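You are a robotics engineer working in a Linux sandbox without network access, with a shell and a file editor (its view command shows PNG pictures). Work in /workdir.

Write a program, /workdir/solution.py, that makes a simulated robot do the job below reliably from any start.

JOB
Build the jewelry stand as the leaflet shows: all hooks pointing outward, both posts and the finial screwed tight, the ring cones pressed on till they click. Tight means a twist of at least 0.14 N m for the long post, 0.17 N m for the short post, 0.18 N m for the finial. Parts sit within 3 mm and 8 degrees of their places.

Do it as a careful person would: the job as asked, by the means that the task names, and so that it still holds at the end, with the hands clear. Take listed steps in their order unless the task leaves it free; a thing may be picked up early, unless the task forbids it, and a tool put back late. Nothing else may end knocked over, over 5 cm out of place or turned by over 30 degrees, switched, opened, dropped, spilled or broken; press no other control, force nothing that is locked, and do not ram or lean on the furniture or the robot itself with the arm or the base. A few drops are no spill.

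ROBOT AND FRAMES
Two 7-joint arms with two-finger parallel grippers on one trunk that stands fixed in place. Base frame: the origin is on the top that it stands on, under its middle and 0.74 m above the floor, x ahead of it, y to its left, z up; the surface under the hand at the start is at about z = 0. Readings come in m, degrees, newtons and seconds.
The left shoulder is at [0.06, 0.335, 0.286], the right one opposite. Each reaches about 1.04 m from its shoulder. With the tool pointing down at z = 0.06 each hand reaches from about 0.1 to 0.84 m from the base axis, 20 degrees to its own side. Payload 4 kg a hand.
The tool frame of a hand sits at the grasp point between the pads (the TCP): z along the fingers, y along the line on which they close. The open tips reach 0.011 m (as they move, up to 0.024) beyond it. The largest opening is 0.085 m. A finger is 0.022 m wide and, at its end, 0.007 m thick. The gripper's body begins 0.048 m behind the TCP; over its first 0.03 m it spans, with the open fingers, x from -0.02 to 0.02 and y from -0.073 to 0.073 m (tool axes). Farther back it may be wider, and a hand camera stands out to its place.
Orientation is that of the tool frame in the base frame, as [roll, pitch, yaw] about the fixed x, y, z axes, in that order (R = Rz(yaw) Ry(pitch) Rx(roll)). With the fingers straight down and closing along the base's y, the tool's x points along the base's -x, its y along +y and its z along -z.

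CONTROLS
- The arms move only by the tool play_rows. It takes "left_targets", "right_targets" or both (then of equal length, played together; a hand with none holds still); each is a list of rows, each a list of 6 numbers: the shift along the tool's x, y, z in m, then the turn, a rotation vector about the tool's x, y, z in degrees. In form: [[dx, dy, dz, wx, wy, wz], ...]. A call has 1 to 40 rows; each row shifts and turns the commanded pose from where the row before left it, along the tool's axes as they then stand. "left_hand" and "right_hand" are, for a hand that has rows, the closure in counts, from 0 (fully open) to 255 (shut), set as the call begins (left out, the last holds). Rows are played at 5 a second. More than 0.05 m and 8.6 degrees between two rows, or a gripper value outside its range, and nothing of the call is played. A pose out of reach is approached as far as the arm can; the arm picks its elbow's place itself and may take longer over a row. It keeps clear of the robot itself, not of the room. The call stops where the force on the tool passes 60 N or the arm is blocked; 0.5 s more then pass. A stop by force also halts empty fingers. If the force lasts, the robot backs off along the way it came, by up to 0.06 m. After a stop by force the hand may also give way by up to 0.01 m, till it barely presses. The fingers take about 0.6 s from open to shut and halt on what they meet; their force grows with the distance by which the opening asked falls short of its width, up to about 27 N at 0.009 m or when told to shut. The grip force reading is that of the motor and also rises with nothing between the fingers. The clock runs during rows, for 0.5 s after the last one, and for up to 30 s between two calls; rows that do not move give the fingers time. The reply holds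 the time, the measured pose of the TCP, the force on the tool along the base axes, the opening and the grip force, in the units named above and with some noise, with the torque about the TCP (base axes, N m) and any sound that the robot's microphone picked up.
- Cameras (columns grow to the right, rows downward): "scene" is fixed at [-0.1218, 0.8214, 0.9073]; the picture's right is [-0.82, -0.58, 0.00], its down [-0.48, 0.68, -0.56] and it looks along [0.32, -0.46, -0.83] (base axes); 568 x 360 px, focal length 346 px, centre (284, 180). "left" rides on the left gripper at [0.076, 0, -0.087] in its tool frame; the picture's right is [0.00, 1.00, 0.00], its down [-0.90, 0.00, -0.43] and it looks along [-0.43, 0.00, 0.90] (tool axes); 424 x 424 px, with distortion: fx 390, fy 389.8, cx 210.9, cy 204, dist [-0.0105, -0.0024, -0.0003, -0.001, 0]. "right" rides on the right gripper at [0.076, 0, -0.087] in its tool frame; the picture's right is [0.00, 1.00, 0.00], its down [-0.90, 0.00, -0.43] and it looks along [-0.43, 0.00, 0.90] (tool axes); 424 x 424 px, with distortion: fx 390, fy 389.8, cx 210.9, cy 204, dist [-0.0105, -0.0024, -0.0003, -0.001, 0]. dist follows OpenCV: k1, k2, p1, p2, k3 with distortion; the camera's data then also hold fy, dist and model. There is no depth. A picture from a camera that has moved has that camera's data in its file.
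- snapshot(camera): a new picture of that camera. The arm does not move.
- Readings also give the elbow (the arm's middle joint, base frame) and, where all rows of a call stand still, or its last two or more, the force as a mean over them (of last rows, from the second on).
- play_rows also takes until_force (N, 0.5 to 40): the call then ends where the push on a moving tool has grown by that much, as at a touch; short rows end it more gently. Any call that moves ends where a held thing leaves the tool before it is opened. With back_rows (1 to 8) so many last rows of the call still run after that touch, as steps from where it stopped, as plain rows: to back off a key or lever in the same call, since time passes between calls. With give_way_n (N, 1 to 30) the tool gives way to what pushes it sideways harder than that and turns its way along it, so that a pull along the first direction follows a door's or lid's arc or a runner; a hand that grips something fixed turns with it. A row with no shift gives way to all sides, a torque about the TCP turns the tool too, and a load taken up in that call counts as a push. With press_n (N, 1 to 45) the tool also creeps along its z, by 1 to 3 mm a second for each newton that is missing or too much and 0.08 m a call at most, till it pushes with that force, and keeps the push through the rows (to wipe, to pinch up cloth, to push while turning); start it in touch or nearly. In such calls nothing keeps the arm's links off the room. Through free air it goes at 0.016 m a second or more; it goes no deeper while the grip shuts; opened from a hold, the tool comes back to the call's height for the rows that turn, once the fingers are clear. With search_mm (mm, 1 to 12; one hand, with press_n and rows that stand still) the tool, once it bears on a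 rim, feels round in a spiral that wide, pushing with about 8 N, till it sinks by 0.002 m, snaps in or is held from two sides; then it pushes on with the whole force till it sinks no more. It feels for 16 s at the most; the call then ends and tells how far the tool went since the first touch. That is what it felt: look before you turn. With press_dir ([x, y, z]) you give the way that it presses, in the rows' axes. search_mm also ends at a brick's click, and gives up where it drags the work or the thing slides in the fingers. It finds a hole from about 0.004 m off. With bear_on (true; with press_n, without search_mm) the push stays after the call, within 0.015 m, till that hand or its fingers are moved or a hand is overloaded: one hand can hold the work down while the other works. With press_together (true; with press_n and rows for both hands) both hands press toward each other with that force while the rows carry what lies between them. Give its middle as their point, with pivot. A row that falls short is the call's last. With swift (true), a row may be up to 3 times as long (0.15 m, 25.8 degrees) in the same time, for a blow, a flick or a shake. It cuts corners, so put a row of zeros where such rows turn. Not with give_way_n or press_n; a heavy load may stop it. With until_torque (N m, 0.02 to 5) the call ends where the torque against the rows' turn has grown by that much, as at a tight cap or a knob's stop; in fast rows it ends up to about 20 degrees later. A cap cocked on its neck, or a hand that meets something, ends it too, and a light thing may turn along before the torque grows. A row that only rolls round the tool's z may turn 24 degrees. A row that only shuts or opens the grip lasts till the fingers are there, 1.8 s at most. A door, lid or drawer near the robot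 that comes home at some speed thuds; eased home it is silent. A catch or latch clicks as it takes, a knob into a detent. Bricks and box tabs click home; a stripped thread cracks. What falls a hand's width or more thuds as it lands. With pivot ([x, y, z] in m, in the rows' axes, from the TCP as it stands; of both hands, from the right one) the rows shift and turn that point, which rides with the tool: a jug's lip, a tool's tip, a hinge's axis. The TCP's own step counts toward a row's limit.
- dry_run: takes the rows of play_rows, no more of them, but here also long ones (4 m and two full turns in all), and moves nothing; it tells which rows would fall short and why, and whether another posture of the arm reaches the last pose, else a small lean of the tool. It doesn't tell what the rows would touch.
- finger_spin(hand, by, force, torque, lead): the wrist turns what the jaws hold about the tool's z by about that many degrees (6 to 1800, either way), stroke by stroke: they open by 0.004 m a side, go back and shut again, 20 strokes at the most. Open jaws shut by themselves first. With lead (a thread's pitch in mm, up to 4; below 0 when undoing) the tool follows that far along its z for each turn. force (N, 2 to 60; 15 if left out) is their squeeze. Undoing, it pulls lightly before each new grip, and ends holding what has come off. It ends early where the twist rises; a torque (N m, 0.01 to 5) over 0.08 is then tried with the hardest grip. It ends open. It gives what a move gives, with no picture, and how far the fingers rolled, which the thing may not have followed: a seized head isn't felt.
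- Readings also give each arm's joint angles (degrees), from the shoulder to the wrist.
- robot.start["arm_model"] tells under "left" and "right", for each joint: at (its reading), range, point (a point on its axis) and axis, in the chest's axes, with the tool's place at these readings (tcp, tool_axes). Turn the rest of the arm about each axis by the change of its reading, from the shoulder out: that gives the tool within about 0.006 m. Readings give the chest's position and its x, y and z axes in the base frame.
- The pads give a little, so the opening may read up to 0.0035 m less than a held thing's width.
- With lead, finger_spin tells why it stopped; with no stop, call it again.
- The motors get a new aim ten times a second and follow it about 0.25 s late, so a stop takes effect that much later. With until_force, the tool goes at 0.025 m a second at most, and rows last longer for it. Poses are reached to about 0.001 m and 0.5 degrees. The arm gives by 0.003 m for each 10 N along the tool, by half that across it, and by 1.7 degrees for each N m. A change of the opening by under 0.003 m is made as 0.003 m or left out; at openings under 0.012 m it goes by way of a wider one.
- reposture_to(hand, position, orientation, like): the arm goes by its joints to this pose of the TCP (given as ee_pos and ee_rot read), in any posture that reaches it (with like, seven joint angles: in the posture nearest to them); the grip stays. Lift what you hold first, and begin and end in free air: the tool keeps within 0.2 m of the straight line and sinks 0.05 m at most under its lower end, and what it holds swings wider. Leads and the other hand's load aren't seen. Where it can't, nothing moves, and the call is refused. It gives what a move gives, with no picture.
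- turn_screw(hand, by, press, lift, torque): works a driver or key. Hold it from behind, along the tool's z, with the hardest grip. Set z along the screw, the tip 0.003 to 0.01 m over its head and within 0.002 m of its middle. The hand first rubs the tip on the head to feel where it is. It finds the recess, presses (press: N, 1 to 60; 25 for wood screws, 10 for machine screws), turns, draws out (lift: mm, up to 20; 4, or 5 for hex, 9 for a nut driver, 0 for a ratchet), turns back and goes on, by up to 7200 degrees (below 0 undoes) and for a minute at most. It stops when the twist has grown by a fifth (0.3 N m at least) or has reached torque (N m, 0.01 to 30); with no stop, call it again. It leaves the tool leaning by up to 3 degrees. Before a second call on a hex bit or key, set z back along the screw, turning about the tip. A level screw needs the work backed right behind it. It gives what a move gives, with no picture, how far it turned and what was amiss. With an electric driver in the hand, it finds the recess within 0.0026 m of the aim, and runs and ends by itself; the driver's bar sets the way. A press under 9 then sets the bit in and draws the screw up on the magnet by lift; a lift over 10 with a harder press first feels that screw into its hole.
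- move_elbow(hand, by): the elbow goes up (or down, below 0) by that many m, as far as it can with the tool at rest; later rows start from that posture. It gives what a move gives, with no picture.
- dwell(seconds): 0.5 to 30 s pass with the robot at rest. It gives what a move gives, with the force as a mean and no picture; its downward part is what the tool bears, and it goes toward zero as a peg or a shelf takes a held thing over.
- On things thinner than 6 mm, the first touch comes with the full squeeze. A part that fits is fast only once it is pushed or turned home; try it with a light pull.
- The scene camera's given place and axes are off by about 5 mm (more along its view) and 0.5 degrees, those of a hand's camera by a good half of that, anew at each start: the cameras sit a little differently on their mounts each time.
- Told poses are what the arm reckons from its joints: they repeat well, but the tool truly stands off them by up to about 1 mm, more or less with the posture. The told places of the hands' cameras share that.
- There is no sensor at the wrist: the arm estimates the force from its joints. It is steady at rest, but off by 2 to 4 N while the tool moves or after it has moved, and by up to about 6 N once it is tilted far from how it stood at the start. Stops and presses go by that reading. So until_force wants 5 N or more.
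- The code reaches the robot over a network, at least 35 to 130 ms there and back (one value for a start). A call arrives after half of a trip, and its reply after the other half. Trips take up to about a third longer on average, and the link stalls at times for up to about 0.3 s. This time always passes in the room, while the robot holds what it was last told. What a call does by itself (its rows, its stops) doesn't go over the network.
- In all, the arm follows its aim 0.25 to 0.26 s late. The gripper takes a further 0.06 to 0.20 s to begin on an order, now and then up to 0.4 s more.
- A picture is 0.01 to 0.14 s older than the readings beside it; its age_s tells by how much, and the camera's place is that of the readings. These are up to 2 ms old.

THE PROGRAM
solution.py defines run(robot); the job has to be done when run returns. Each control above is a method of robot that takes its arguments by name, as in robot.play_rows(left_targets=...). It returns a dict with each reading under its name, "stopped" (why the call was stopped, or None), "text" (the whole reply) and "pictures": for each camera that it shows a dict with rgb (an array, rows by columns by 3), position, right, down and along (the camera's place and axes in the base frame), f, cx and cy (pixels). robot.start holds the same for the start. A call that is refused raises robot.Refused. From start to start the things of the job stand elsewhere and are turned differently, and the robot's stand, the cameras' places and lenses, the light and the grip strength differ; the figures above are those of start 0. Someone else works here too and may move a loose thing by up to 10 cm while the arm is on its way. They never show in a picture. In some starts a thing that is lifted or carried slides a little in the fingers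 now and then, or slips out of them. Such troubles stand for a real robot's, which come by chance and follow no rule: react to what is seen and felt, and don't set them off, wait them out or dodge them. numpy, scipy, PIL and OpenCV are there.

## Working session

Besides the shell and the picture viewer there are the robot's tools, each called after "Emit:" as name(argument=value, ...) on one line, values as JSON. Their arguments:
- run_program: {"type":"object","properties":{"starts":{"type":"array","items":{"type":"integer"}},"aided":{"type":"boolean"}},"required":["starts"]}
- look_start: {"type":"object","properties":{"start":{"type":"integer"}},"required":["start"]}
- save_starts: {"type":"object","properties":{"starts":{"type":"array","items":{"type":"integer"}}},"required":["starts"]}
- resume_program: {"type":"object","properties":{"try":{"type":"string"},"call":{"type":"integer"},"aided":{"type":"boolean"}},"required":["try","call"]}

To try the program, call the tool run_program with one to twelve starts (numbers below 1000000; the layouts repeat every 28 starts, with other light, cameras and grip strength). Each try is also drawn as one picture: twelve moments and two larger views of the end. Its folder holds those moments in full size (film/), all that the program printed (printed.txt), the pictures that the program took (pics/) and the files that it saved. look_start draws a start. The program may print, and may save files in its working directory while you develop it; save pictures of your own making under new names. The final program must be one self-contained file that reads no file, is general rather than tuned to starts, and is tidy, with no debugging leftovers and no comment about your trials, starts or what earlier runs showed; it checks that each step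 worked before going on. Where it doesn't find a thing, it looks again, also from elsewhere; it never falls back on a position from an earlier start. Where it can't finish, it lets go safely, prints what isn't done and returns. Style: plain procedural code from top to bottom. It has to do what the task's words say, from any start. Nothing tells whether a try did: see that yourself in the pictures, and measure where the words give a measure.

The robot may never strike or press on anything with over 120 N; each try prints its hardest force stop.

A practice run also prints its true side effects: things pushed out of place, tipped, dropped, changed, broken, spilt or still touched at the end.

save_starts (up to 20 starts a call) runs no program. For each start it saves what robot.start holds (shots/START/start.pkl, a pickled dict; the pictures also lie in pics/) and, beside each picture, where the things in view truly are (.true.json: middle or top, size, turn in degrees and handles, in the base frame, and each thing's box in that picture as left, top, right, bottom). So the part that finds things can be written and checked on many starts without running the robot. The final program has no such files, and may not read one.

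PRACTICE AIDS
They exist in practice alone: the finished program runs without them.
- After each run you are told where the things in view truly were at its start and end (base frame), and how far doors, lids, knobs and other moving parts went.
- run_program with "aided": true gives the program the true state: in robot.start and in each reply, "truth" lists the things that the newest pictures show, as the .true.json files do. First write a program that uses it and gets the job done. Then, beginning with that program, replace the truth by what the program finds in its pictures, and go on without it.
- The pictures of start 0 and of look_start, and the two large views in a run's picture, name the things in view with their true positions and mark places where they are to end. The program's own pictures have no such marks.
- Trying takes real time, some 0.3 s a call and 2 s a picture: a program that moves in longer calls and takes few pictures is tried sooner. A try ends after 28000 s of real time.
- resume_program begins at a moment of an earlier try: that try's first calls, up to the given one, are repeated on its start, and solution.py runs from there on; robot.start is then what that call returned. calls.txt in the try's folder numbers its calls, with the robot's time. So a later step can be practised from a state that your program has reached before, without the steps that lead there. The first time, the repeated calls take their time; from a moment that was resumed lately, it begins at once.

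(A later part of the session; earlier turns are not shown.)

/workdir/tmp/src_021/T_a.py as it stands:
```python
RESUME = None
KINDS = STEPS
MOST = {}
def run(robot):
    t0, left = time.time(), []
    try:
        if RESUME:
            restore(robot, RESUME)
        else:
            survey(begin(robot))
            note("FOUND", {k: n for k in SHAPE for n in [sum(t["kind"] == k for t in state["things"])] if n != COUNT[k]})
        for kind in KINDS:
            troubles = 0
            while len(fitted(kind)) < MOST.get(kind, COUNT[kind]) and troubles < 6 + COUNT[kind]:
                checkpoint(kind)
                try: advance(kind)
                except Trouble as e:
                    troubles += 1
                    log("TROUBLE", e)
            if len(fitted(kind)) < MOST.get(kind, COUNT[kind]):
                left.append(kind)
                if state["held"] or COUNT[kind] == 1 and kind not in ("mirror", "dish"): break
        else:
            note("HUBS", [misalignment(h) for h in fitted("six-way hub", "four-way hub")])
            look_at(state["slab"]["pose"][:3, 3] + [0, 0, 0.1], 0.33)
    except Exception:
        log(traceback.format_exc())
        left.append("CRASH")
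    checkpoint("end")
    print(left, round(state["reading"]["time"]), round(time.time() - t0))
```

```bash
cd /workdir && wc -l src/*.py && cat src/j_building.py
```

```text
    52 src/DEV.py
    62 src/DEVOLD_motion.py
    27 src/T_a.py
    20 src/T_b.py
    17 src/T_survey.py
    93 src/a_base.py
   129 src/b_shapes.py
   212 src/c_pictures.py
   131 src/d_room.py
   193 src/e_motion.py
   176 src/f_finding.py
   170 src/g_survey.py
   213 src/h_grasps.py
   234 src/i_handling.py
   356 src/j_building.py
    48 src/k_run.py
  2133 total


# ---------------------------------------------------------------- building the stand

STEPS = ["mirror", "dish", "cone", "long post", "six-way hub", "long hook", "short post", "four-way hub", "short hook", "finial"]
SEATS = {
    "mirror": [shift(SLOT[0] / 1000, SLOT[1] / 1000, SLAB_TOP) @ turn("z", yaw) for yaw in (0, 180)],
    "dish": [shift(RING[0] / 1000, RING[1] / 1000, SLAB_TOP)],
    "cone": [shift(x / 1000, y / 1000, SLAB_TOP) for x, y in PEGS],
    "long post": [shift(z=SLAB_TOP)],
    "six-way hub": [shift(z=0.088) @ turn("z", yaw) for yaw in range(0, 360, 60)],
    "long hook": [turn("z", yaw) @ shift(0.04, 0, 0.101) for yaw in range(0, 360, 60)],
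    "short post": [shift(z=0.114)],
    "four-way hub": [shift(z=0.154) @ turn("z", yaw) for yaw in range(0, 360, 90)],
    "short hook": [turn("z", yaw) @ shift(0.04, 0, 0.167) for yaw in range(0, 360, 90)],
    "finial": [shift(z=0.18)],
}
ENTRY = {"mirror": 0.014, "dish": 0.006, "cone": 0.007, "long post": 0.012, "short post": 0.012, "finial": 0.012,
         "six-way hub": 0.038, "four-way hub": 0.038, "long hook": 0.0115, "short hook": 0.0115}
SCREWED = ("long post", "short post", "finial")
THREAD, PITCH, TIGHT = 0.005, 1.25, 0.26
CLAMPED = {"short post": "six-way hub", "finial": "four-way hub"}
DRAG = {"six-way hub": 1, "four-way hub": 3}
CARRIER = {"long hook": "six-way hub", "short hook": "four-way hub"}


def open_seats(kind):
    """The poses that are still to be filled by a part of this kind; those of hooks go with their hub."""
    seats = [state["slab"]["pose"] @ seat for seat in SEATS[kind]]
    if kind in CARRIER:
        hub = fitted(CARRIER[kind])[0]
        seats = [hub["pose"] @ inverse(SEATS[hub["kind"]][0]) @ seat for seat in SEATS[kind]]
    return [seat for seat in seats if all(gap(seat, thing["pose"])[0] > 0.015 for thing in fitted(kind))]


def nearest_seat(kind, pose):
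    options = [option for seat in open_seats(kind) for option in alike(kind, seat, 2)]
    return min(options, key=lambda option: np.dot(gap(option, pose), [1000, 1]))


def insert(held, seat, attempt):
    """Lowers the held part into its seat, feeling for it if need be; tells whether it went in.

    A hook is tried a little to either side instead, because rubbing on its socket would turn the hub."""
    hand, kind, entry = held["hand"], held["kind"], ENTRY[held["kind"]]
    stop = THREAD if kind in SCREWED else 0.0015 if kind == "cone" else 0
    sidesteps = [(0, 1.2, -1.2), (0.6, -0.6, 2.2, -2.2), (0,)][attempt] if kind in CARRIER else (0,)

    def height():
        note("at", (tool_pose(hand) @ held["grip"])[:3, 3] - seat[:3, 3])
        return (tool_pose(hand) @ held["grip"])[2, 3] - seat[2, 3] - stop

    move(hand, raised(seat @ inverse(held["grip"]), entry + 0.014), step=0.012)
    for sidestep in sidesteps:
        tool = seat @ shift(y=sidestep / 1000) @ inverse(held["grip"])
        if not move(hand, raised(tool, entry + 0.004), step=0.003, until_force=8 if sidestep == sidesteps[0] else 30)["stopped"]:
            move(hand, *[raised(tool, entry - depth / 1000) for depth in range(-2, 4)], raised(tool, stop - 0.003), step=0.002, until_force=7)
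        if height() < entry - stop - 0.002:
            break
    else:
        if len(sidesteps) > 1:
            return False
    for _ in range(2):
        if height() < 0.0025:
            return True
        play(hand, [STILL] * 10, press_n=8, press_dir=(-tool[2, :3]).tolist(), search_mm=3 + 2 * attempt)
        if height() > entry - stop - 0.002:
            break
    return height() < 0.0025


def screw_tight(part):
    """Turns a part down its thread till it bears, then tightens it; gives the twist that was reached."""
    state["held"], rolled, reached, torque = None, 0, 0, TIGHT
    for _ in range(9):
        reply = call("finger_spin", hand=part["hand"], by=1100, torque=0.1, lead=PITCH)
        rolled += reply.get("fingers rolled", 0)
        if "twist" in str(reply["stopped"]):
            if "twist" in str(call("finger_spin", hand=part["hand"], by=60, torque=torque)["stopped"]):
                return torque
            reached, torque = 0.1, max(torque - 0.02, 0.21)
        if rolled > 2800:
            break
    return reached


def press_on(hand, spot, force, step=0.0015):
    """Presses straight down on a spot with shut fingers."""
    if opening(hand) > 0.002:
        set_jaws(hand, 0)
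    tool = tool_pose(hand)
    lean = -tool[2, :3]
    corner = 0.0053 * lean + [0.00575 * np.clip(lean[0] / 0.3, -1, 1), 0, tip_reach(0) - 0.0053]
    touch = shift(*(spot - apply(tool, corner))) @ tool
    move(hand, raised(touch, 0.003), step=0.004)
    move(hand, raised(touch, -0.02), step=step, until_force=force)
    note("pressed", tool_pose(hand)[:3, 3] - touch[:3, 3])
    move(hand, raised(touch, 0.02), step=0.008)


def press_cone(cone):
    """Presses on a cone's tip, harder each time, till it clicks."""
    for force, step in ((22, 0.0015), (36, 0.0015), (40, 0.003)):
        if "snap" not in state["heard"]:
            press_on(cone["hand"], apply(cone["pose"], [0, 0, SHAPE["cone"][0][:, 2].max()]), force, step)
    if "snap" not in state["heard"]: note("NO SNAP")


def seen_in_seat(part, views):
    """The pose that some views show for a fitted part: its seat, or stuck above it; None if it is not there."""
    seat, sights = part["pose"], [sight_of(view, part) for view in views]
    _, match, shown = fit(sights, seat, (0.5, 0.5, 0.7, 2, 2, 3), None, (5, 3, 2))
    guesses = [seat @ shift(z=height) for height in (0.003, 0.006, 0.009, 0.012)]
    guesses += [seat @ turn("x", tilt) @ shift(z=height) for tilt in (15, -15, 30, -30) for height in (0.005, 0.009) if part["kind"] in HOOKS]
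    stuck, better, _ = best_fit(sights, guesses, (1, 1, 2, 4, 4, 4), None, (8, 5, 3, 2))
    note("sits", part["kind"], match, shown, "stuck", better, stuck[:3, 3] - seat[:3, 3], gap(stuck, seat)[1])
    if better > max(0.55, match + 0.15) and stuck[2, 3] > seat[2, 3] + 0.002:
        return stuck
    return seat if match > 0.45 else None


def make_sure(part, place):
    """Checks that a part has stayed in its seat, in doubt from two sides. A hook that stands proud is pressed down."""
    hand, kind = part["hand"], part["kind"]
    for _ in range(3):
        open_jaws(hand)
        views = [look(hand)]
        track_stand(views[0], part["pose"][:3, 3])
        if seen_in_seat(part, views) is part["pose"]:
            return
        views.append(look_at(middle_of(part), 0.27))
        track_stand(views[1], part["pose"][:3, 3])
        pose = seen_in_seat(part, views)
        if pose is None:
            forget(part)
            raise Trouble(f"the {kind} did not stay in its seat")
        if pose is part["pose"] or kind in (*SCREWED, "cone"):
            return
        if kind not in CARRIER or gap(pose, part["pose"])[1] > 12:
            break
        approach(place)
        press_on(hand, apply(pose, [0, 0, 0.018]), 8)
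        rise(hand, 0.03)
    part.update(pose=pose, fitted=False, trust=CERTAIN)
    raise Trouble(f"the {kind} is stuck above its seat")


def fit_part(place):
    """Puts the held part into its seat and makes it fast. One that has slid in the fingers is first gripped anew."""
    held = state["held"]
    hand, kind = held["hand"], held["kind"]
    approach(place)
    state["heard"] = ""
    for attempt in range(3):
        view = look(hand)
        track_stand(view, place["pose"][:3, 3])
        if not measure_grip(view) and kind != "mirror" and held.get("regrips", 0) < 2:
            held.update(grasp=held["grasp"] | {"fits": False}, regrips=held.get("regrips", 0) + 1)
            raise Trouble(f"the {kind} sits badly in the fingers")
        seat = nearest_seat(kind, place["pose"])
        checkpoint("seat")
        if insert(held, seat, attempt):
            break
        move(hand, raised(tool_pose(hand), 0.02), raised(seat @ inverse(held["grip"]), HOVER), step=0.01)
    else:
        held.update(grasp=held["grasp"] | {"fits": kind == "mirror"}, regrips=0)
        raise Trouble(f"the {kind} does not go into its seat")
    held.update(pose=seat, fitted=True)
    if kind in SCREWED:
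        held["twist"] = screw_tight(held)
        note("TWIST", held["twist"])
    let_go(held, 0.072 if kind == "cone" else HOVER)
    if kind == "cone":
        press_cone(held)
    make_sure(held, place)
    if held.get("twist") == 0:
        held["fitted"] = False
        raise Trouble(f"the {kind} does not catch its thread")


def turn_hub(hub, angle):
    """Grips a fitted hub from above and turns it, with its hooks, about the post. The closing jaws may turn it a little themselves."""
    goal = hub["pose"] @ turn("z", angle)
    steps = plan(hub, [goal])
    if not steps:
        raise Trouble(f"the {hub['kind']} cannot be reached")
    note("TURN", angle)
    grip(hub, steps[0])
    track_hub(look(hub["hand"]))
    axis, tool, angle = hub["pose"][:3, 3], tool_pose(hub["hand"]), wrap(heading(goal[:3, 0]) - heading(hub["pose"][:3, 0]))
    move(hub["hand"], *[about(axis, part) @ tool for part in np.linspace(0, angle, int(abs(angle) / 5) + 2)[1:]])
    move_things(tier(hub), about(axis, heading((tool_pose(hub["hand"]) @ inverse(tool))[:3, 0])))
    let_go(hub)
    open_jaws(hub["hand"])
    track_stand(look(hub["hand"]), axis)


def misalignment(hub):
    return wrap(heading(state["slab"]["pose"][:3, 0]) - heading(hub["pose"][:3, 0]), PERIOD[hub["kind"]])


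def check_fitted(parts, spot):
    """Makes sure that some fitted parts are all still there; one that several views do not show is struck off."""
    for _ in range(3):
        view = look_at(spot, 0.3)
        track_stand(view, spot)
        parts = [part for part in parts if seen_in_seat(part, [view]) is None]
        if not parts:
            return
    for part in parts:
        forget(part)
    raise Trouble(f"a {parts[0]['kind']} has left its seat")


def align_hub(hub):
    """Turns a hub into line with the slab, allowing for the screw on top to drag it along a little."""
    check_fitted(tier(hub)[1:], apply(hub["pose"], [0, 0, 0.02]))
    hub["turns"], angle = hub.get("turns", 0) + 1, misalignment(hub) + DRAG[hub["kind"]]
    hub["aligned"] = abs(angle) < 0.6 + 0.6 * hub["turns"]
    note("ALIGN", angle)
    if not hub["aligned"]:
        turn_hub(hub, angle)


def deliver(kind):
    """Carries the held part to its seat or to where it is gripped anew."""
    held = state["held"]
    steps = held["kind"] == kind and plan(held, open_seats(kind))
    if steps and len(steps) == 2:
        return fit_part(steps[1])
    steps = steps or plan(held)
    if not steps:
        state["failed"].clear()
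        held["grip"] = inverse(held["grasp"]["tool"])
        raise Trouble(f"there is nowhere to put the {held['kind']}")
    put_down(steps[1])


def helpful_turn(hook):
    """An angle by which to turn a hook's hub so that a free socket can be reached, or None."""
    hub = fitted(CARRIER[hook["kind"]])[0]
    parts, period = tier(hub), PERIOD[hub["kind"]]
    for angle in sorted(misalignment(hub) + np.arange(-180, 180, period / 2), key=abs)[1:]:
        change = about(hub["pose"][:3, 3], angle)
        move_things(parts, change)
        steps = plan(hook, open_seats(hook["kind"]))
        move_things(parts, inverse(change))
        if steps and plan(hub, [change @ hub["pose"]]):
            return angle
    return None


def make_way(thing):
    """For a part that cannot be fitted as things stand: turns its hub, looks at it again, pushes it clear or moves a neighbour."""
    angle = thing["kind"] in HOOKS and plan(thing) and helpful_turn(thing)
    if angle:
        return turn_hub(fitted(CARRIER[thing["kind"]])[0], angle)
    thing["snags"] = thing.get("snags", 0) + 1
    if thing["snags"] % 2:
        state["failed"].clear()
        view, thing["trust"] = look_at(middle_of(thing), 0.3), thing["trust"] * (thing["trust"] == CERTAIN)
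        update_things(view)
        if not thing["trust"]:
            forget(thing)
        return None
    push = thing["match"] > 0.62 and plan_shove(thing)
    if push:
        note("SHOVE", thing["kind"], push[2][3][:3, 2:].ravel(), push[2][-1][:3, 3])
        return shove(thing, *push)
    distances = [(np.linalg.norm(middle_of(other) - middle_of(thing)), other) for other in loose() if other is not thing]
    for distance, other in sorted(distances, key=lambda entry: entry[0]):
        steps = distance < 0.1 and plan(other)
        if steps:
            return take(other, steps[0])
    return search_for(thing["kind"])


def fetch(kind):
    """Picks up the part of this kind that is easiest to fit."""
    options = []
    for thing in sorted(loose(kind), key=lambda other: (other is not state["last"], -other["trust"])):
        steps = plan(thing, open_seats(kind))
        if steps:
            options.append((sum(step["cost"] + REGRIP_COST / 2 for step in steps) + 1000 * (1 - thing["match"]), thing, steps))
            if thing is state["last"]:
                break
    if options:
        _, thing, steps = min(options, key=lambda option: option[0])
        note("PLAN", kind, [(s["hand"][0], [i for i, g in enumerate(GRASPS[kind]) if g is s["grasp"]], s["skew"], round(s["cost"]), s["pose"][:2, 3].round(2).tolist()) for s in steps])
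        return take(thing, steps[0])
    make_way(min(loose(kind), key=lambda thing: (thing.get("snags", 0), -thing["match"])))
    raise Trouble(f"there was no way to fit a {kind}")


def examine_oddities(kind, views, most):
    """While a part is missing, takes a close look at the things in some views that might be it."""
    spots = [(match, spot) for view in views for match, odd_kind, spot in view["oddities"] if odd_kind == kind]
    for _ in range(most):
        taken = cKDTree([middle_of(thing) for thing in state["things"]] + state["examined"][-6:])
        spots = [(match, spot) for match, spot in spots if taken.query(spot)[0] > 0.03]
        if spots and known(kind) < COUNT[kind]:
            state["examined"].append(max(spots, key=lambda entry: entry[0])[1])
            examine(kind, state["examined"][-1])


def follow_hint():
    """Looks for a part that has gone missing near where it was last known."""
    (kind, spot), views = state["hints"].pop(), []
    for distance in (0.38, 0.5, 0.45):
        if known(kind) < COUNT[kind]:
            views.append(look_at(spot, distance))
            update_things(views[-1])
    examine_oddities(kind, views, 2)


def search_for(kind):
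    state["sweeps"] += 1
    views = sweep_table([], state["sweeps"] % 3)
    for view in views:
        update_things(view)
    examine_oddities(kind, views, 4)
    raise Trouble(f"a {kind} was missing")


def find_stand_again():
    """Finds the slab after it has been shifted."""
    slab = state["slab"]["pose"]
    view = look_at(slab[:3, 3], 0.5)
    free = usable_pixels(view, []) & ~cv2.dilate(tidy(view["brass"] + view["pink"] + view["teal"] > 0.5, 1), disc(2))
    poses = [thing["pose"] @ turn("z", yaw) for thing in search(view, "marble", free) for yaw in (0, 180)]
    pose = min(poses, key=lambda option: np.dot(gap(option, slab), [1000, 1]), default=None)
    if pose is None or gap(pose, slab)[0] > 0.15:
        raise Trouble("the slab is not where it was")
    note("SLAB", pose[:3, 3] - slab[:3, 3], gap(pose, slab))
    guesses = [level(pose @ shift(x=step / 1000) @ inverse(slab), slab[:3, 3]) for step in (0, 20, -20, 40, -40)]
    fits = [fit_brass(view, fitted(), guess, pose[:3, 3], (5, 5, 0.3, 0.1, 0.1, 2), placed(SHAPE["slab"], slab)) for guess in guesses]
    move_things(fitted(), level(max(fits, key=lambda option: option[1])[0], slab[:3, 3]))
    state["stand lost"] = False
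    track_stand(view, pose[:3, 3])


def advance(kind):
    """Does the next thing that is needed to fit a part of this kind."""
    hubs = [hub for hub in fitted(CLAMPED.get(kind)) if not hub.get("aligned")]
    if state["stand lost"]:
        find_stand_again()
    elif state["held"]:
        deliver(kind)
    elif state["hints"]:
        follow_hint()
    elif hubs:
        align_hub(hubs[0])
    elif loose(kind):
        fetch(kind)
    else:
        search_for(kind)
```

```bash
cd /workdir && cat src/a_base.py src/k_run.py src/T_a.py src/DEV.py
```

```text
from itertools import islice

import cv2
import numpy as np
from scipy.spatial import ConvexHull, cKDTree
from scipy.spatial.transform import Rotation

HANDS = ("left", "right")
OTHER = {"left": "right", "right": "left"}
SHOULDER = {"left": np.array([0.06, 0.33, 0.286]), "right": np.array([0.06, -0.33, 0.286])}
JOINT_SIGN = {"left": np.array([-1, 1, 1, 1, 1, 1, 1]), "right": np.array([1, 1, -1, 1, -1, 1, -1])}
UPPER_ARM, FOREARM, WRIST_TO_TCP = 0.4208, 0.3144, 0.3095
OPEN = 0.0853
STILL = [0.0] * 6

state = {}


# ---------------------------------------------------------------- poses

def shift(x=0.0, y=0.0, z=0.0):
    pose = np.eye(4)
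    pose[:3, 3] = x, y, z
    return pose


def turn(axis, degrees):
    i, j = {"x": (1, 2), "y": (2, 0), "z": (0, 1)}[axis]
    cos, sin = np.cos(np.radians(degrees)), np.sin(np.radians(degrees))
    pose = np.eye(4)
    pose[i, i], pose[i, j], pose[j, i], pose[j, j] = cos, -sin, sin, cos
    return pose


def make_pose(position, axes):
    pose = np.eye(4)
    pose[:3, :3], pose[:3, 3] = axes, position
    return pose


def inverse(pose):
    return make_pose(-pose[:3, :3].T @ pose[:3, 3], pose[:3, :3].T)


def apply(pose, points):
    return np.asarray(points) @ pose[:3, :3].T + pose[:3, 3]


def twist_pose(twist):
    return make_pose(twist[:3], Rotation.from_rotvec(twist[3:]).as_matrix())


def gap(a, b):
    """Distance in metres and angle in degrees between two poses."""
    cos = (np.trace(a[:3, :3].T @ b[:3, :3]) - 1) / 2
    return np.linalg.norm(a[:3, 3] - b[:3, 3]), np.degrees(np.arccos(np.clip(cos, -1, 1)))


def heading(vector):
    return np.degrees(np.arctan2(vector[1], vector[0]))


def wrap(degrees, period=360):
    return (degrees + period / 2) % period - period / 2


# ---------------------------------------------------------------- arm kinematics

def arm_chain(hand, joints):
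    """Elbow, wrist and tool pose for joint angles that are all counted about +z and +y."""
    upper = shift(*SHOULDER[hand]) @ turn("z", joints[0]) @ turn("y", joints[1]) @ shift(z=UPPER_ARM)
    lower = upper @ turn("z", joints[2]) @ turn("y", joints[3]) @ shift(z=FOREARM)
    tool = lower @ turn("z", joints[4]) @ turn("y", joints[5]) @ turn("z", joints[6] + 180) @ shift(z=WRIST_TO_TCP)
    return upper[:3, 3], lower[:3, 3], tool


def solve_arm(hand, tools, room=6):
    """For each of many tool poses, the two elbow-up postures; NaN where out of reach or too near the wrist's limits."""
    reach = tools[:, :3, 3] - WRIST_TO_TCP * tools[:, :3, 2] - SHOULDER[hand]
    span = np.linalg.norm(reach, axis=1)
    bend = np.arccos(np.clip((span ** 2 - UPPER_ARM ** 2 - FOREARM ** 2) / (2 * UPPER_ARM * FOREARM), -1, 1))
    rise = np.arccos(np.clip((span ** 2 + UPPER_ARM ** 2 - FOREARM ** 2) / (2 * UPPER_ARM * span), -1, 1))
    swing, lean = np.arctan2(reach[:, 1], reach[:, 0]), np.arccos(reach[:, 2] / span) - rise
    wrist = Rotation.from_euler("ZY", np.c_[swing, lean + bend]).as_matrix().transpose(0, 2, 1) @ tools[:, :3, :3]
    first = np.degrees(np.c_[swing, lean, 0 * lean, bend, np.arctan2(wrist[:, 1, 2], wrist[:, 0, 2]),
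                             np.arccos(wrist[:, 2, 2].clip(-1, 1)), np.arctan2(-wrist[:, 2, 1], wrist[:, 2, 0])])
    both = np.stack([first, wrap(first * [1, 1, 1, 1, 1, -1, 1] + [0, 0, 0, 0, 180, 0, 180])], 1)
    usable = (np.abs(both[..., 4:]) < np.array([175, 117, 175]) - room).all(2) & (np.abs(span - 0.4895) < 0.2375)[:, None]
    return np.where(usable[..., None], both, np.nan)


def postures(hand, tool, room=10):
    return sorted([joints for joints in solve_arm(hand, tool[None], room)[0] if np.isfinite(joints[0])], key=lambda joints: abs(joints[4]))


# ---------------------------------------------------------------- the whole job

def unfinished():
    return [kind for kind in STEPS if len(fitted(kind)) < COUNT[kind]]


def build():
    """Works through the leaflet's steps in their order, and gives up at one that takes too many tries."""
    tries = dict.fromkeys(STEPS, 0)
    while unfinished():
        kind = unfinished()[0]
        tries[kind] += 1
        checkpoint(kind)
        try:
            advance(kind)
        except Trouble as trouble:
            note("TROUBLE", trouble)
            tries[kind] += 3
        if tries[kind] > 50 + 15 * COUNT[kind]:
            raise Trouble(f"no way was found to fit the {kind}")


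def leave():
    """Sets down what is still held and takes both hands away from the stand."""
    for _ in range(4):
        try:
            if state["held"]:
                deliver(None)
            for hand in HANDS:
                park(hand)
            return
        except Trouble as trouble:
            print(f"While leaving: {trouble}.")


def run(robot):
    views = begin(robot)
    try:
        survey(views)
        build()
    except Trouble as trouble:
        print(f"Stopped: {trouble}.")
    leave()
    faults = [f"{COUNT[kind] - len(fitted(kind))} x {kind} not fitted" for kind in unfinished()]
    faults += [f"{part['kind']} not tight" for part in fitted(*SCREWED) if part["twist"] < 0.2]
    print("Not done: " + ", ".join(faults) + "." if faults else "The stand is built.")
RESUME = None
def run(robot):
    t0, left = time.time(), []
    try:
        if RESUME:
            restore(robot, RESUME)
        else:
            survey(begin(robot))
            note("FOUND", {k: n for k in SHAPE for n in [sum(t["kind"] == k for t in state["things"])] if n != COUNT[k]})
        while True:
            try:
                build()
                note("HUBS", [misalignment(h) for h in fitted("six-way hub", "four-way hub")])
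                break
            except Trouble as e:
                kind = unfinished()[0]
                log("GAVE UP", e)
                left.append(kind)
                if state["held"] or COUNT[kind] == 1 and kind not in ("mirror", "dish"): break
                STEPS.remove(kind)
        checkpoint("leave")
        leave()
    except Exception:
        log(traceback.format_exc())
        left.append("CRASH")
    checkpoint("end")
    print(left, round(state["reading"]["time"]), round(time.time() - t0))


# ======== development only
import pickle, time, traceback
LOG = open("log.txt", "w")
def log(*a):
    with np.printoptions(precision=4, suppress=True, linewidth=200):
        print("%7.1f" % state["reading"]["time"], *a, file=LOG, flush=True)
_call, _look = call, look
NCALL = [0]
def call(control, **arguments):
    NCALL[0] += 1
    try:
        r = _call(control, **arguments)
    except Blocked as e:
        NCALL[0] -= 1
        log("  REFUSED", control, np.round(arguments.get("position", 0), 3), np.round(arguments.get("like", 0)), "from", np.round(state["reading"].get(str(arguments.get("hand")) + "_joint angles", 0)), e)
        raise
    except Trouble as e:
        log("  #%d DROP" % NCALL[0], control, [l for l in state["reading"]["text"].split("\n") if "stopped" in l or "heard" in l or "width" in l or "ee_pos" in l])
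        raise
    h = arguments.get("hand") or ("left" if "left_targets" in arguments else "right")
    o = {k: v for k, v in arguments.items() if not k.endswith("targets") and k not in ("position", "orientation", "like", "hand")}
    extra = [l for l in r["text"].split("\n") if l and not l.startswith(("time", "left_", "right_", "chest")) and "joints allow" not in l]
    extra = [l.replace("the commanded pose now lies on the row's line, as far along as the tool got", "").replace("the force on the tool changed by as much as was asked", "FORCE") for l in extra]
    o = {k.replace("until_", "u").replace("left_", "").replace("right_", ""): v for k, v in o.items() if k != "press_dir"}
    dq = np.abs(np.array(r[h + "_joint angles"]) - arguments["like"]).max().round() if "like" in arguments else ""
    log("  #%d" % NCALL[0], control[:6], h[0], o or "", r[h + "_ee_pos"], "F", r[h + "_ft_force"], "w", r[h + "_gripper_width"], dq, extra or "")
    return r
NPIC = [0]
def look(hand):
    NCALL[0] += 1
    r = state["robot"].snapshot(camera=hand)
    p = r["pictures"][hand]
    NPIC[0] += 1
    state["truth"] = r.get("truth")
    log("  #%d" % NCALL[0], "picture", NPIC[0], hand)
    pickle.dump({"hand": hand, "picture": p, "width": opening(hand), "truth": r.get("truth"),
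                 "state": {k: state[k] for k in ("table tint", "mount", "mount error", "things", "held")}}, open("v%03d.pkl" % NPIC[0], "wb"))
    view, held = make_view(hand, p, opening(hand)), state["held"]
    if held:
        held["pose"] = view["tool"] @ held["grip"]
    return view | {"n": NPIC[0]}
def note(*a):
    log(*[round(float(x), 4) if isinstance(x, (float, np.floating)) else np.array(x) if isinstance(x, tuple) else x for x in a])
def checkpoint(name, **extra):
    log("CHECKPOINT", name, NCALL[0])
    pickle.dump(({k: v for k, v in state.items() if k != "robot"}, extra, NCALL[0], NPIC[0]), open("c%04d.pkl" % NCALL[0], "wb"))
def restore(robot, path):
    s, extra, NCALL[0], NPIC[0] = pickle.load(open(path, "rb"))
    state.update({"examined": [], "failed": [], "hints": [], "heard": "", "last": None, "stand lost": False, "sweeps": 0, "rest": {hand: np.array([np.sign(SHOULDER[hand][1]) * 60, 0, 0, 70, 0, 100, 0]) for hand in HANDS}} | s, robot=robot)
    return extra
```

```bash
cd /workdir && cat src/i_handling.py src/e_motion.py
```

```text
# ---------------------------------------------------------------- measuring from close by

def sight_of(view, thing):
    """A sight of one part, without the edges that it shares with the stand's parts of the same colour."""
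    colour = COLOUR[thing["kind"]]
    others = silhouette(view, solids_of([other for other in fitted() if other is not thing and (colour == "metal" or COLOUR[other["kind"]] == colour)]))
    own = cv2.dilate(silhouette(view, solids_of([thing])), disc(1))
    return view, colour if colour == "pink" else "sharp", SHAPE[thing["kind"]], view["free"] & (own | ~cv2.dilate(others, disc(3)))


def measure_grip(view):
    """Finds out how the held part sits between the fingers, and tells whether that is still as it was gripped."""
    held = state["held"]
    frame, sights = view["tool"] @ shift(z=tip_reach(view["width"]) - 0.007), [(view, "sharp", SHAPE[held["kind"]], view["free"])]
    if "hub" in held["kind"]:
        turned = best_fit(sights, [held["pose"] @ turn("z", angle) for angle in range(-24, 25, 4)], (0.3, 0.3, 0.3, 0.2, 0.2, 3), held["pose"])[0]
        held["pose"] = held["pose"] @ turn("z", heading((inverse(held["pose"]) @ turned)[:3, 0]))
    local, give = inverse(frame) @ held["pose"], 0.3 if held["kind"] == "mirror" else 1

    def slide(pose):
        return gap(inverse(frame) @ pose @ inverse(local), np.eye(4))

    def merit(result):
        return result[1] - min(0.25, np.dot(slide(result[0]), [50, 0.012]))

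    fits = [fit(sights, held["pose"], (0.4, 0.2, 0.4, 0.3, give, 0.3), frame, (4, 3, 2)),
            fit(sights, held["pose"], (0.6, 0.3, 0.6, give, 2 * give, give), frame, (8, 6, 4, 3, 2))]
    if max(fits, key=merit)[1] < 0.75:
        steps = np.linspace(-0.008, 0.008, 5)
        guesses = [frame @ shift(x, 0, z) @ turn("y", angle * give) @ local for x in steps for z in steps for angle in (0, 15, -15)]
        slid = [fit(sights, guess, (1.5, 0.3, 1.5, give, 4 * give, give), frame, (7, 4, 3, 2)) for guess in guesses]
        fits += [result for result in slid if result[1] > 0.62]
    pose, match, _ = max(fits, key=merit)
    note("grip", held["kind"], match, (inverse(frame) @ pose @ inverse(local))[:3, 3], slide(pose)[1])
    if match < 0.5 or abs(view["width"] - held["width"]) > 0.0025:
        note("DOUBTFUL")
        return False
    distance, angle = slide(pose)
    held["pose"], held["grip"] = pose, inverse(view["tool"]) @ pose
    return distance < 0.0025 and angle < 6


def move_things(things, change):
    for thing in things:
        thing["pose"] = change @ thing["pose"]


def level(change, near):
    """The level part of a change of pose, as it acts near a point."""
    return shift(*apply(change, near)[:2]) @ turn("z", heading(change[:3, 0])) @ shift(*-near[:2])


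def tier(hub):
    """A fitted hub and the hooks on it."""
    return [hub] + fitted("long hook" if hub["kind"] == "six-way hub" else "short hook")


def fit_brass(view, things, change, near, play, *marble):
    """The change of pose that brings some of the stand's parts onto their edges in a view."""
    covers = [thing for thing in fitted("dish", "cone", "short hook") + [state["held"]] if thing]
    free = view["free"] & ~cv2.dilate(silhouette(view, solids_of(covers)), disc(4))
    solids = solids_of([thing for thing in things if thing["kind"] not in ("dish", "cone", "short hook")])
    rest = solids_of([thing for thing in fitted() if not any(thing is other for other in things)])
    mask = cv2.dilate(silhouette(view, placed(solids, change)), disc(1))
    sights = [(view, "brass", solids, free & (mask | ~cv2.dilate(silhouette(view, rest), disc(3))))]
    sights += [(view, "marble", outline, free & ~cv2.dilate(mask, disc(4))) for outline in marble]
    return fit(sights, change, play, shift(*near), (14, 9, 5, 3, 2))


def about(point, degrees):
    return shift(*point) @ turn("z", degrees) @ shift(*-point)


def track_hub(view, guesses=range(-24, 25, 4)):
    """Finds out how far the top hub has turned on its post."""
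    for hub in fitted("four-way hub") or fitted("six-way hub"):
        axis, sights = hub["pose"][:3, 3], [(view, "sharp", solids_of(tier(hub)), usable_pixels(view, []))]
        change, match, shown = best_fit(sights, [about(axis, angle) for angle in guesses], (0.5, 0.5, 0.2, 0.1, 0.1, 3), shift(*axis))
        note("hub", match, shown, apply(change, axis) - axis, heading(change[:3, 0]))
        if match > 0.45 and shown > 0.25:
            move_things(tier(hub), level(change, axis))


def track_stand(view, near):
    """Brings the stand's pose, and the turn of its top hub, up to date with a view that shows a spot on it."""
    track_hub(view)
    change, match, shown = fit_brass(view, fitted(), np.eye(4), near, (3, 3, 0.3, 0.1, 0.1, 1), placed(SHAPE["slab"], state["slab"]["pose"]))
    note("stand", match, shown, apply(change, near) - near, heading(change[:3, 0]))
    if match < 0.35:
        state["stand lost"] = True
        raise Trouble("the stand does not look as expected")
    move_things(fitted(), level(change, near))
    track_hub(view, (0,))


# ---------------------------------------------------------------- taking and putting down

def avoid(step):
    state["failed"].append((step["hand"], step["pose"] @ step["grasp"]["tool"]))


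def approach(step):
    """Takes the arm to the posture above a pick or a place; one that it cannot get to is not planned again."""
    try:
        use(step["hand"])
        travel(step["hand"], step["joints"])
    except Blocked:
        avoid(step)
        raise


def rise(hand, height=HOVER):
    tool = tool_pose(hand)
    move(hand, raised(tool, 0.016), raised(tool, height), step=0.012)


def spot_part(thing, view):
    """Makes sure that a part is where it was thought to be, and measures its pose."""
    kind = thing["kind"]
    if thing["fitted"]:
        return track_stand(view, thing["pose"][:3, 3])
    update_things(view)
    if thing["kind"] != kind or not any(other is thing for other in loose()):
        raise Trouble(f"the {kind} is not where it was")
    thing["pose"], match, shown = fit_loose(kind, thing["pose"], (4, 4, 0.3, 0.2, 0.2, 6), (view, usable_pixels(view, fitted())))
    note("spot", kind, match, shown, thing["pose"][:3, 3])
    if match < (0.45 if thing["trust"] == CERTAIN else 0.62) or shown < 0.4:
        forget(thing)
        examine(kind, middle_of(thing))
        raise Trouble(f"the {kind} does not look as expected")


def grip(thing, pick):
    """Looks at a part from close by and closes the jaws on it."""
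    hand, grasp, kind = pick["hand"], pick["grasp"], thing["kind"]
    approach(pick)
    open_jaws(hand)
    spot_part(thing, look(hand))
    pose = min(alike(kind, skewed(thing, pick["skew"]), 1), key=lambda option: gap(option, pick["pose"])[1])
    distance, angle = gap(pose, pick["pose"])
    if distance > 0.012 or angle > 12:
        raise Trouble(f"the {kind} lies otherwise than expected")
    tool, width = pose @ grasp["tool"], grasp["width"] + grasp["gape"] + SKEW_GAPE * bool(pick["skew"])
    if clearance(tool, hand_shape(width), with_other_arm(obstacles(without=thing), hand)) < state["least room"] - 0.0005:
        avoid(pick)
        raise Trouble(f"there is no room to grip the {kind}")
    move(hand, raised(tool, 0.05), raised(tool, 0.03), width=width, step=0.007)
    if not move(hand, tool, step=0.004, until_force=10)["stopped"] and gap(tool, tool_pose(hand))[0] < 0.003:
        set_jaws(hand, 0)
    note("gripped", opening(hand), grasp["width"], apply(inverse(tool), tool_pose(hand)[:3, 3]))
    if not -0.005 < opening(hand) - grasp["width"] < 0.002:
        set_jaws(hand, width)
        rise(hand)
        avoid(pick)
        raise Trouble(f"the {kind} was not gripped well")
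    offset = apply(inverse(tool_pose(hand)), tool[:3, 3]) * [1, 0, 1]
    thing.update(hand=hand, grasp=grasp, grip=shift(*offset) @ inverse(grasp["tool"]), width=opening(hand))


def take(thing, pick):
    grip(thing, pick)
    state["held"], state["last"], thing["fitted"] = thing, thing, False
    rise(pick["hand"])


def let_go(thing, height=HOVER):
    """Opens the jaws a little and lifts the hand clear of a part."""
    state["held"], thing["trust"] = None, 0.3
    if opening(thing["hand"]) < thing["width"] + 0.004:
        set_jaws(thing["hand"], thing["width"] + thing["grasp"]["gape"])
    rise(thing["hand"], height)


def put_down(place):
    held = state["held"]
    approach(place)
    measure_grip(look(held["hand"]))
    tool = place["pose"] @ inverse(held["grip"])
    if not move(held["hand"], raised(tool, 0.04), raised(tool, 0.004), step=0.005, until_force=8)["stopped"]:
        move(held["hand"], raised(tool, -0.0005), step=0.001, until_force=6)
    held["pose"] = place["pose"]
    let_go(held)


def room_at(spots, points):
    return (np.linalg.norm(spots[:, None, :2] - points[:, :2], axis=2) - points[:, 3]).min(1)


def strokes(thing):
    """Where the finger tips could start and end to push a part to a roomier place, the best first."""
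    skin, points, found = apply(thing["pose"], SKIN[thing["kind"]]), obstacles(without=thing), []
    for floor in (0, SLAB_TOP + 0.002):
        in_way = points[np.abs(points[:, 2] - floor - 0.02) < 0.02]
        for bearing in range(0, 360, 20):
            frame = shift(*middle_of(thing)[:2], floor) @ turn("z", bearing)
            local = apply(inverse(frame), skin)
            lane = local[(np.abs(local[:, 1]) < 0.014) & (local[:, 2] > 0.005), 0]
            for length in (0.05, 0.09) if len(lane) else ():
                path = apply(frame, np.linspace(0.012, length, 8)[:, None] * [1, 0, 0])
                if room_at(path, in_way).min() > 0.015 and inside(path, state["edges"]).min() > 0.08:
                    merit = min(0.08, room_at(path[-1:], points[points[:, 2] < 0.15])[0]) - 0.1 * length
                    found.append((merit, apply(frame, [[lane.min() - 0.018, 0, 0], [length - 0.015, 0, 0]])))
    return [ends for _, ends in sorted(found, key=lambda stroke: -stroke[0])]


def plan_shove(thing):
    """A hand, its posture at the outset and the poses by which its shut fingers get behind a part and push it; or None."""
    shape, own = hand_shape(0), balls(apply(thing["pose"], SKIN[thing["kind"]]), 0.002)
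    points = {hand: with_other_arm(obstacles(without=thing), hand) for hand in HANDS}
    tips = [turn("z", yaw) @ turn("y", 180 - lean) @ turn("z", roll) @ shift(z=-tip_reach(0))
            for lean in (0, 25, 45, 62, 75) for yaw in range(0, 360, 30) for roll in range(0, 360, 90 if lean else 360)]
    tips = [raised(tool, 0.0025 - apply(tool, np.vstack(pads(0)))[:, 2].min()) for tool in tips]
    for start, end in strokes(thing)[:24]:
        for tool in tips:
            path = [shift(*start) @ tool @ shift(z=-back) for back in (0.08, 0.04, 0.02, 0)] + [shift(*spot) @ tool for spot in np.linspace(start, end, 5)[1:]]
            for hand in HANDS:
                for series in solve_arm(hand, np.array(path), 10).transpose(1, 0, 2):
                    if (np.abs(np.diff(series, axis=0)).max() < 25 and all(clearance(pose, shape, own) > 0 for pose in path[:4])
                            and all(posture_clearance(hand, joints, shape, points[hand]) > 0.0015 for joints in series[::-1])):
                        return hand, series[0], path
    return None


def shove(thing, hand, joints, path):
    use(hand)
    set_jaws(hand, 0)
    travel(hand, joints)
    if not move(hand, path[3], step=0.005, until_force=7)["stopped"]:
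        move(hand, path[-1], step=0.005, until_force=6)
    move(hand, path[3], path[0], step=0.012)
    thing["pose"] = path[-1] @ inverse(path[3]) @ thing["pose"]
    forget(thing)


# ---------------------------------------------------------------- moving

class Trouble(Exception):
    """A step did not go as planned."""


class Blocked(Trouble):
    """The arm cannot get to a place this way."""


def tool_pose(hand):
    reading = state["reading"]
    return make_pose(reading[hand + "_ee_pos"], Rotation.from_euler("xyz", reading[hand + "_ee_rot"], degrees=True).as_matrix())


def joints_of(hand):
    return np.array(state["reading"][hand + "_joint angles"]) * JOINT_SIGN[hand]


def opening(hand):
    return state["reading"][hand + "_gripper_width"]


def call(control, **arguments):
    """Runs one of the robot's controls, and notes sounds and the loss of a held part."""
    try:
        reply = state["reading"] = getattr(state["robot"], control)(**arguments)
    except state["robot"].Refused as refusal:
        raise Blocked(f"{control} was refused: {refusal}") from refusal
    state["heard"] += str(reply.get("heard", ""))
    held = state["held"]
    if held and opening(held["hand"]) < 0.002:
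        state["held"], held["pose"] = None, tool_pose(held["hand"]) @ held["grip"]
        forget(held)
        open_jaws(held["hand"])
        raise Trouble(f"the {held['kind']} slipped out of the fingers")
    if held and "left the" in str(reply["stopped"]):
        call("dwell", seconds=0.5)
        held.update(width=opening(held["hand"]), grasp=held["grasp"] | {"fits": False})
        raise Trouble(f"the {held['kind']} slipped and hangs in the fingers")
    return reply


def play(hand, rows, width=None, **options):
    if width is not None:
        options[hand + "_hand"] = int(np.clip(round(255 * (1 - width / OPEN)), 0, 255))
    return call("play_rows", **{hand + "_targets": rows}, **options)


def set_jaws(hand, width):
    play(hand, [STILL], width)


def open_jaws(hand):
    if opening(hand) < OPEN - 0.002:
        set_jaws(hand, OPEN)


def move(hand, *poses, step=0.04, **options):
    """Moves the tool in straight lines through some poses."""
    start, rows = tool_pose(hand), []
    for goal in poses:
        distance, angle = gap(start, goal)
        count = int(np.ceil(max(distance / step, angle / 7, 1)))
        spin = Rotation.from_matrix(start[:3, :3].T @ goal[:3, :3]).as_rotvec() / count
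        for i in range(count):
            axes = start[:3, :3] @ Rotation.from_rotvec(i * spin).as_matrix()
            rows.append([float(value) for value in (*(axes.T @ (goal[:3, 3] - start[:3, 3]) / count), *np.degrees(spin))])
        start = goal
    for first in range(0, len(rows), 40):
        if play(hand, rows[first:first + 40], **options)["stopped"]:
            break
    return state["reading"]


def raised(pose, height):
    return shift(z=height) @ pose


def carried_shape(hand):
    held = state["held"]
    return hand_shape(opening(hand), placed(SHAPE[held["kind"]], held["grip"]) if held and held["hand"] == hand else ())


def effort(hand, joints):
    """How much it takes to get to a posture, in degrees of the joint that has farthest to go."""
    return np.abs(joints - joints_of(hand)).max() + 80 * (OTHER[hand] not in state["parked"])


def routes(hand, goal):
    """Series of postures by which the arm gets to a goal posture without touching anything, the low and roomy ones first."""
    start, shape, points = joints_of(hand), carried_shape(hand), with_other_arm(obstacles(), hand, joints_of(OTHER[hand]))
    at_ends = [(end, posture_clearance(hand, end, shape, points)) for end in (start, goal)]
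    ends = np.array([arm_chain(hand, joints)[2][:3, 3] for joints in (start, goal)])

    def higher(joints, height, position=None):
        tool = arm_chain(hand, joints)[2]
        options = postures(hand, raised(tool if position is None else make_pose(position, tool[:3, :3]), height), room=2)
        return min(options, key=lambda option: np.abs(option - joints).max(), default=joints)

    def folded(joints, lean, bend):
        return np.array([joints[0], lean, 0, bend, 0, 170 - lean - bend, joints[6]])

    def is_clear(joints, needed):
        needed = min(needed, *[room - 0.003 + 0.001 * np.abs(joints - end).max() for end, room in at_ends])
        over_table = not state["held"] or inside(arm_chain(hand, joints)[2][None, :3, 3], state["edges"])[0] > min(0.05, inside(ends, state["edges"]).min() - 0.01)
        return over_table and posture_clearance(hand, joints, shape, points) >= needed

    def along_line(height, stops, bow):
        parts = np.arange(1, stops + 1) / (stops + 1)
        aside = bow * np.cross(ends[1] - ends[0], [0, 0, 1])
        return [higher(start + part * (goal - start), height, ends[0] + part * (ends[1] - ends[0]) + np.sin(np.pi * part) * aside) for part in parts]

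    low = [[]] + [along_line(height, stops, bow) for height in (0.015, 0.05) for stops in (1, 3) for bow in (0, 0.25, -0.25)]
    ways = [[higher((start + goal) / 2, height)] for height in (0.04, 0.12)] + [along_line(0.12, stops, 0) for stops in (1, 3)]
    for height in (0.08, 0.16, 0.26):
        first, last = higher(start, height), higher(goal, height)
        ways += [[first], [last], [first, last], [first, higher((first + last) / 2, height, ends.mean(0)), last]]
    for lean, bend in ((20, 85), (0, 85), (-20, 100)):
        middle = [folded(start, lean, bend), folded(goal, lean, bend)]
        ways += [middle[:1], middle[1:], middle, [higher(start, 0.12), *middle, higher(goal, 0.12)]]
    for needed, group in ((0.02, low), (0.012, low), (0.02, ways), (0.008, ways)):
        for way in group:
            stops = [start, *way, goal]
            legs = [np.linspace(a, b, int(np.abs(b - a).max() / 3) + 3) for a, b in zip(stops, stops[1:])]
            samples = np.vstack([leg[1:] for leg in legs])
            if all(is_clear(joints, needed) for offset in range(4) for joints in samples[offset::4]):
                yield [joints for leg in legs if np.ptp(leg, axis=0).max() > 0.1 for joints in straight_pieces(hand, leg)]


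def straight_pieces(hand, leg):
    """Splits a series of postures where the tool would swing wide or dip; gives the end of each piece."""
    path = np.array([arm_chain(hand, joints)[2][:3, 3] for joints in leg])
    swing = np.linalg.norm(path - np.linspace(path[0], path[-1], len(path)), axis=1).max()
    if len(leg) < 4 or (swing < 0.16 and path[:, 2].min() > path[[0, -1], 2].min() - 0.03):
        return [leg[-1]]
    return straight_pieces(hand, leg[:len(leg) // 2 + 1]) + straight_pieces(hand, leg[len(leg) // 2:])


def go_to_posture(hand, joints, splits=3):
    """Moves the arm by its joints; a move that the robot refuses as a whole is made in halves."""
    tool = arm_chain(hand, joints)[2]
    try:
        call("reposture_to", hand=hand, position=tool[:3, 3].tolist(), like=(joints * JOINT_SIGN[hand]).tolist(),
             orientation=Rotation.from_matrix(tool[:3, :3]).as_euler("xyz", degrees=True).tolist())
    except Blocked:
        if not splits:
            raise
        go_to_posture(hand, (joints_of(hand) + joints) / 2, splits - 1)
        go_to_posture(hand, joints, splits - 1)
    distance, angle = gap(tool, tool_pose(hand))
    if distance > 0.01 or angle > 3:
        raise Blocked(f"the {hand} arm did not arrive: {state['reading']['stopped']}")


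def travel(hand, goal):
    """Takes the arm to a posture; where a way fails, it tries another."""
    for attempt in range(3):
        way = next(islice(routes(hand, goal), 2 * attempt, None), None)
        if way is None:
            break
        try:
            for joints in way:
                go_to_posture(hand, joints)
            return
        except Blocked as trouble:
            note("travel", trouble)
    raise Blocked(f"the {hand} arm finds no clear way")


def park(hand):
    """Raises an arm out of the other one's way."""
    if hand in state["parked"]:
        return
    side, shape, points = np.sign(SHOULDER[hand][1]), hand_shape(OPEN), obstacles()
    options = [np.array([side * swing, 0, 0, 70, 0, 100, np.clip(joints_of(hand)[6], -90, 90)]) for swing in (60, 40, 20, 0)]
    state["rest"][hand] = max(options, key=lambda joints: posture_clearance(hand, joints, shape, points))
    travel(hand, state["rest"][hand])
    state["parked"].add(hand)


def use(hand):
    park(OTHER[hand])
    state["parked"].discard(hand)


def look(hand):
    view, held = make_view(hand, state["robot"].snapshot(camera=hand)["pictures"][hand], opening(hand)), state["held"]
    if held:
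        held["pose"] = view["tool"] @ held["grip"]
    return view
```

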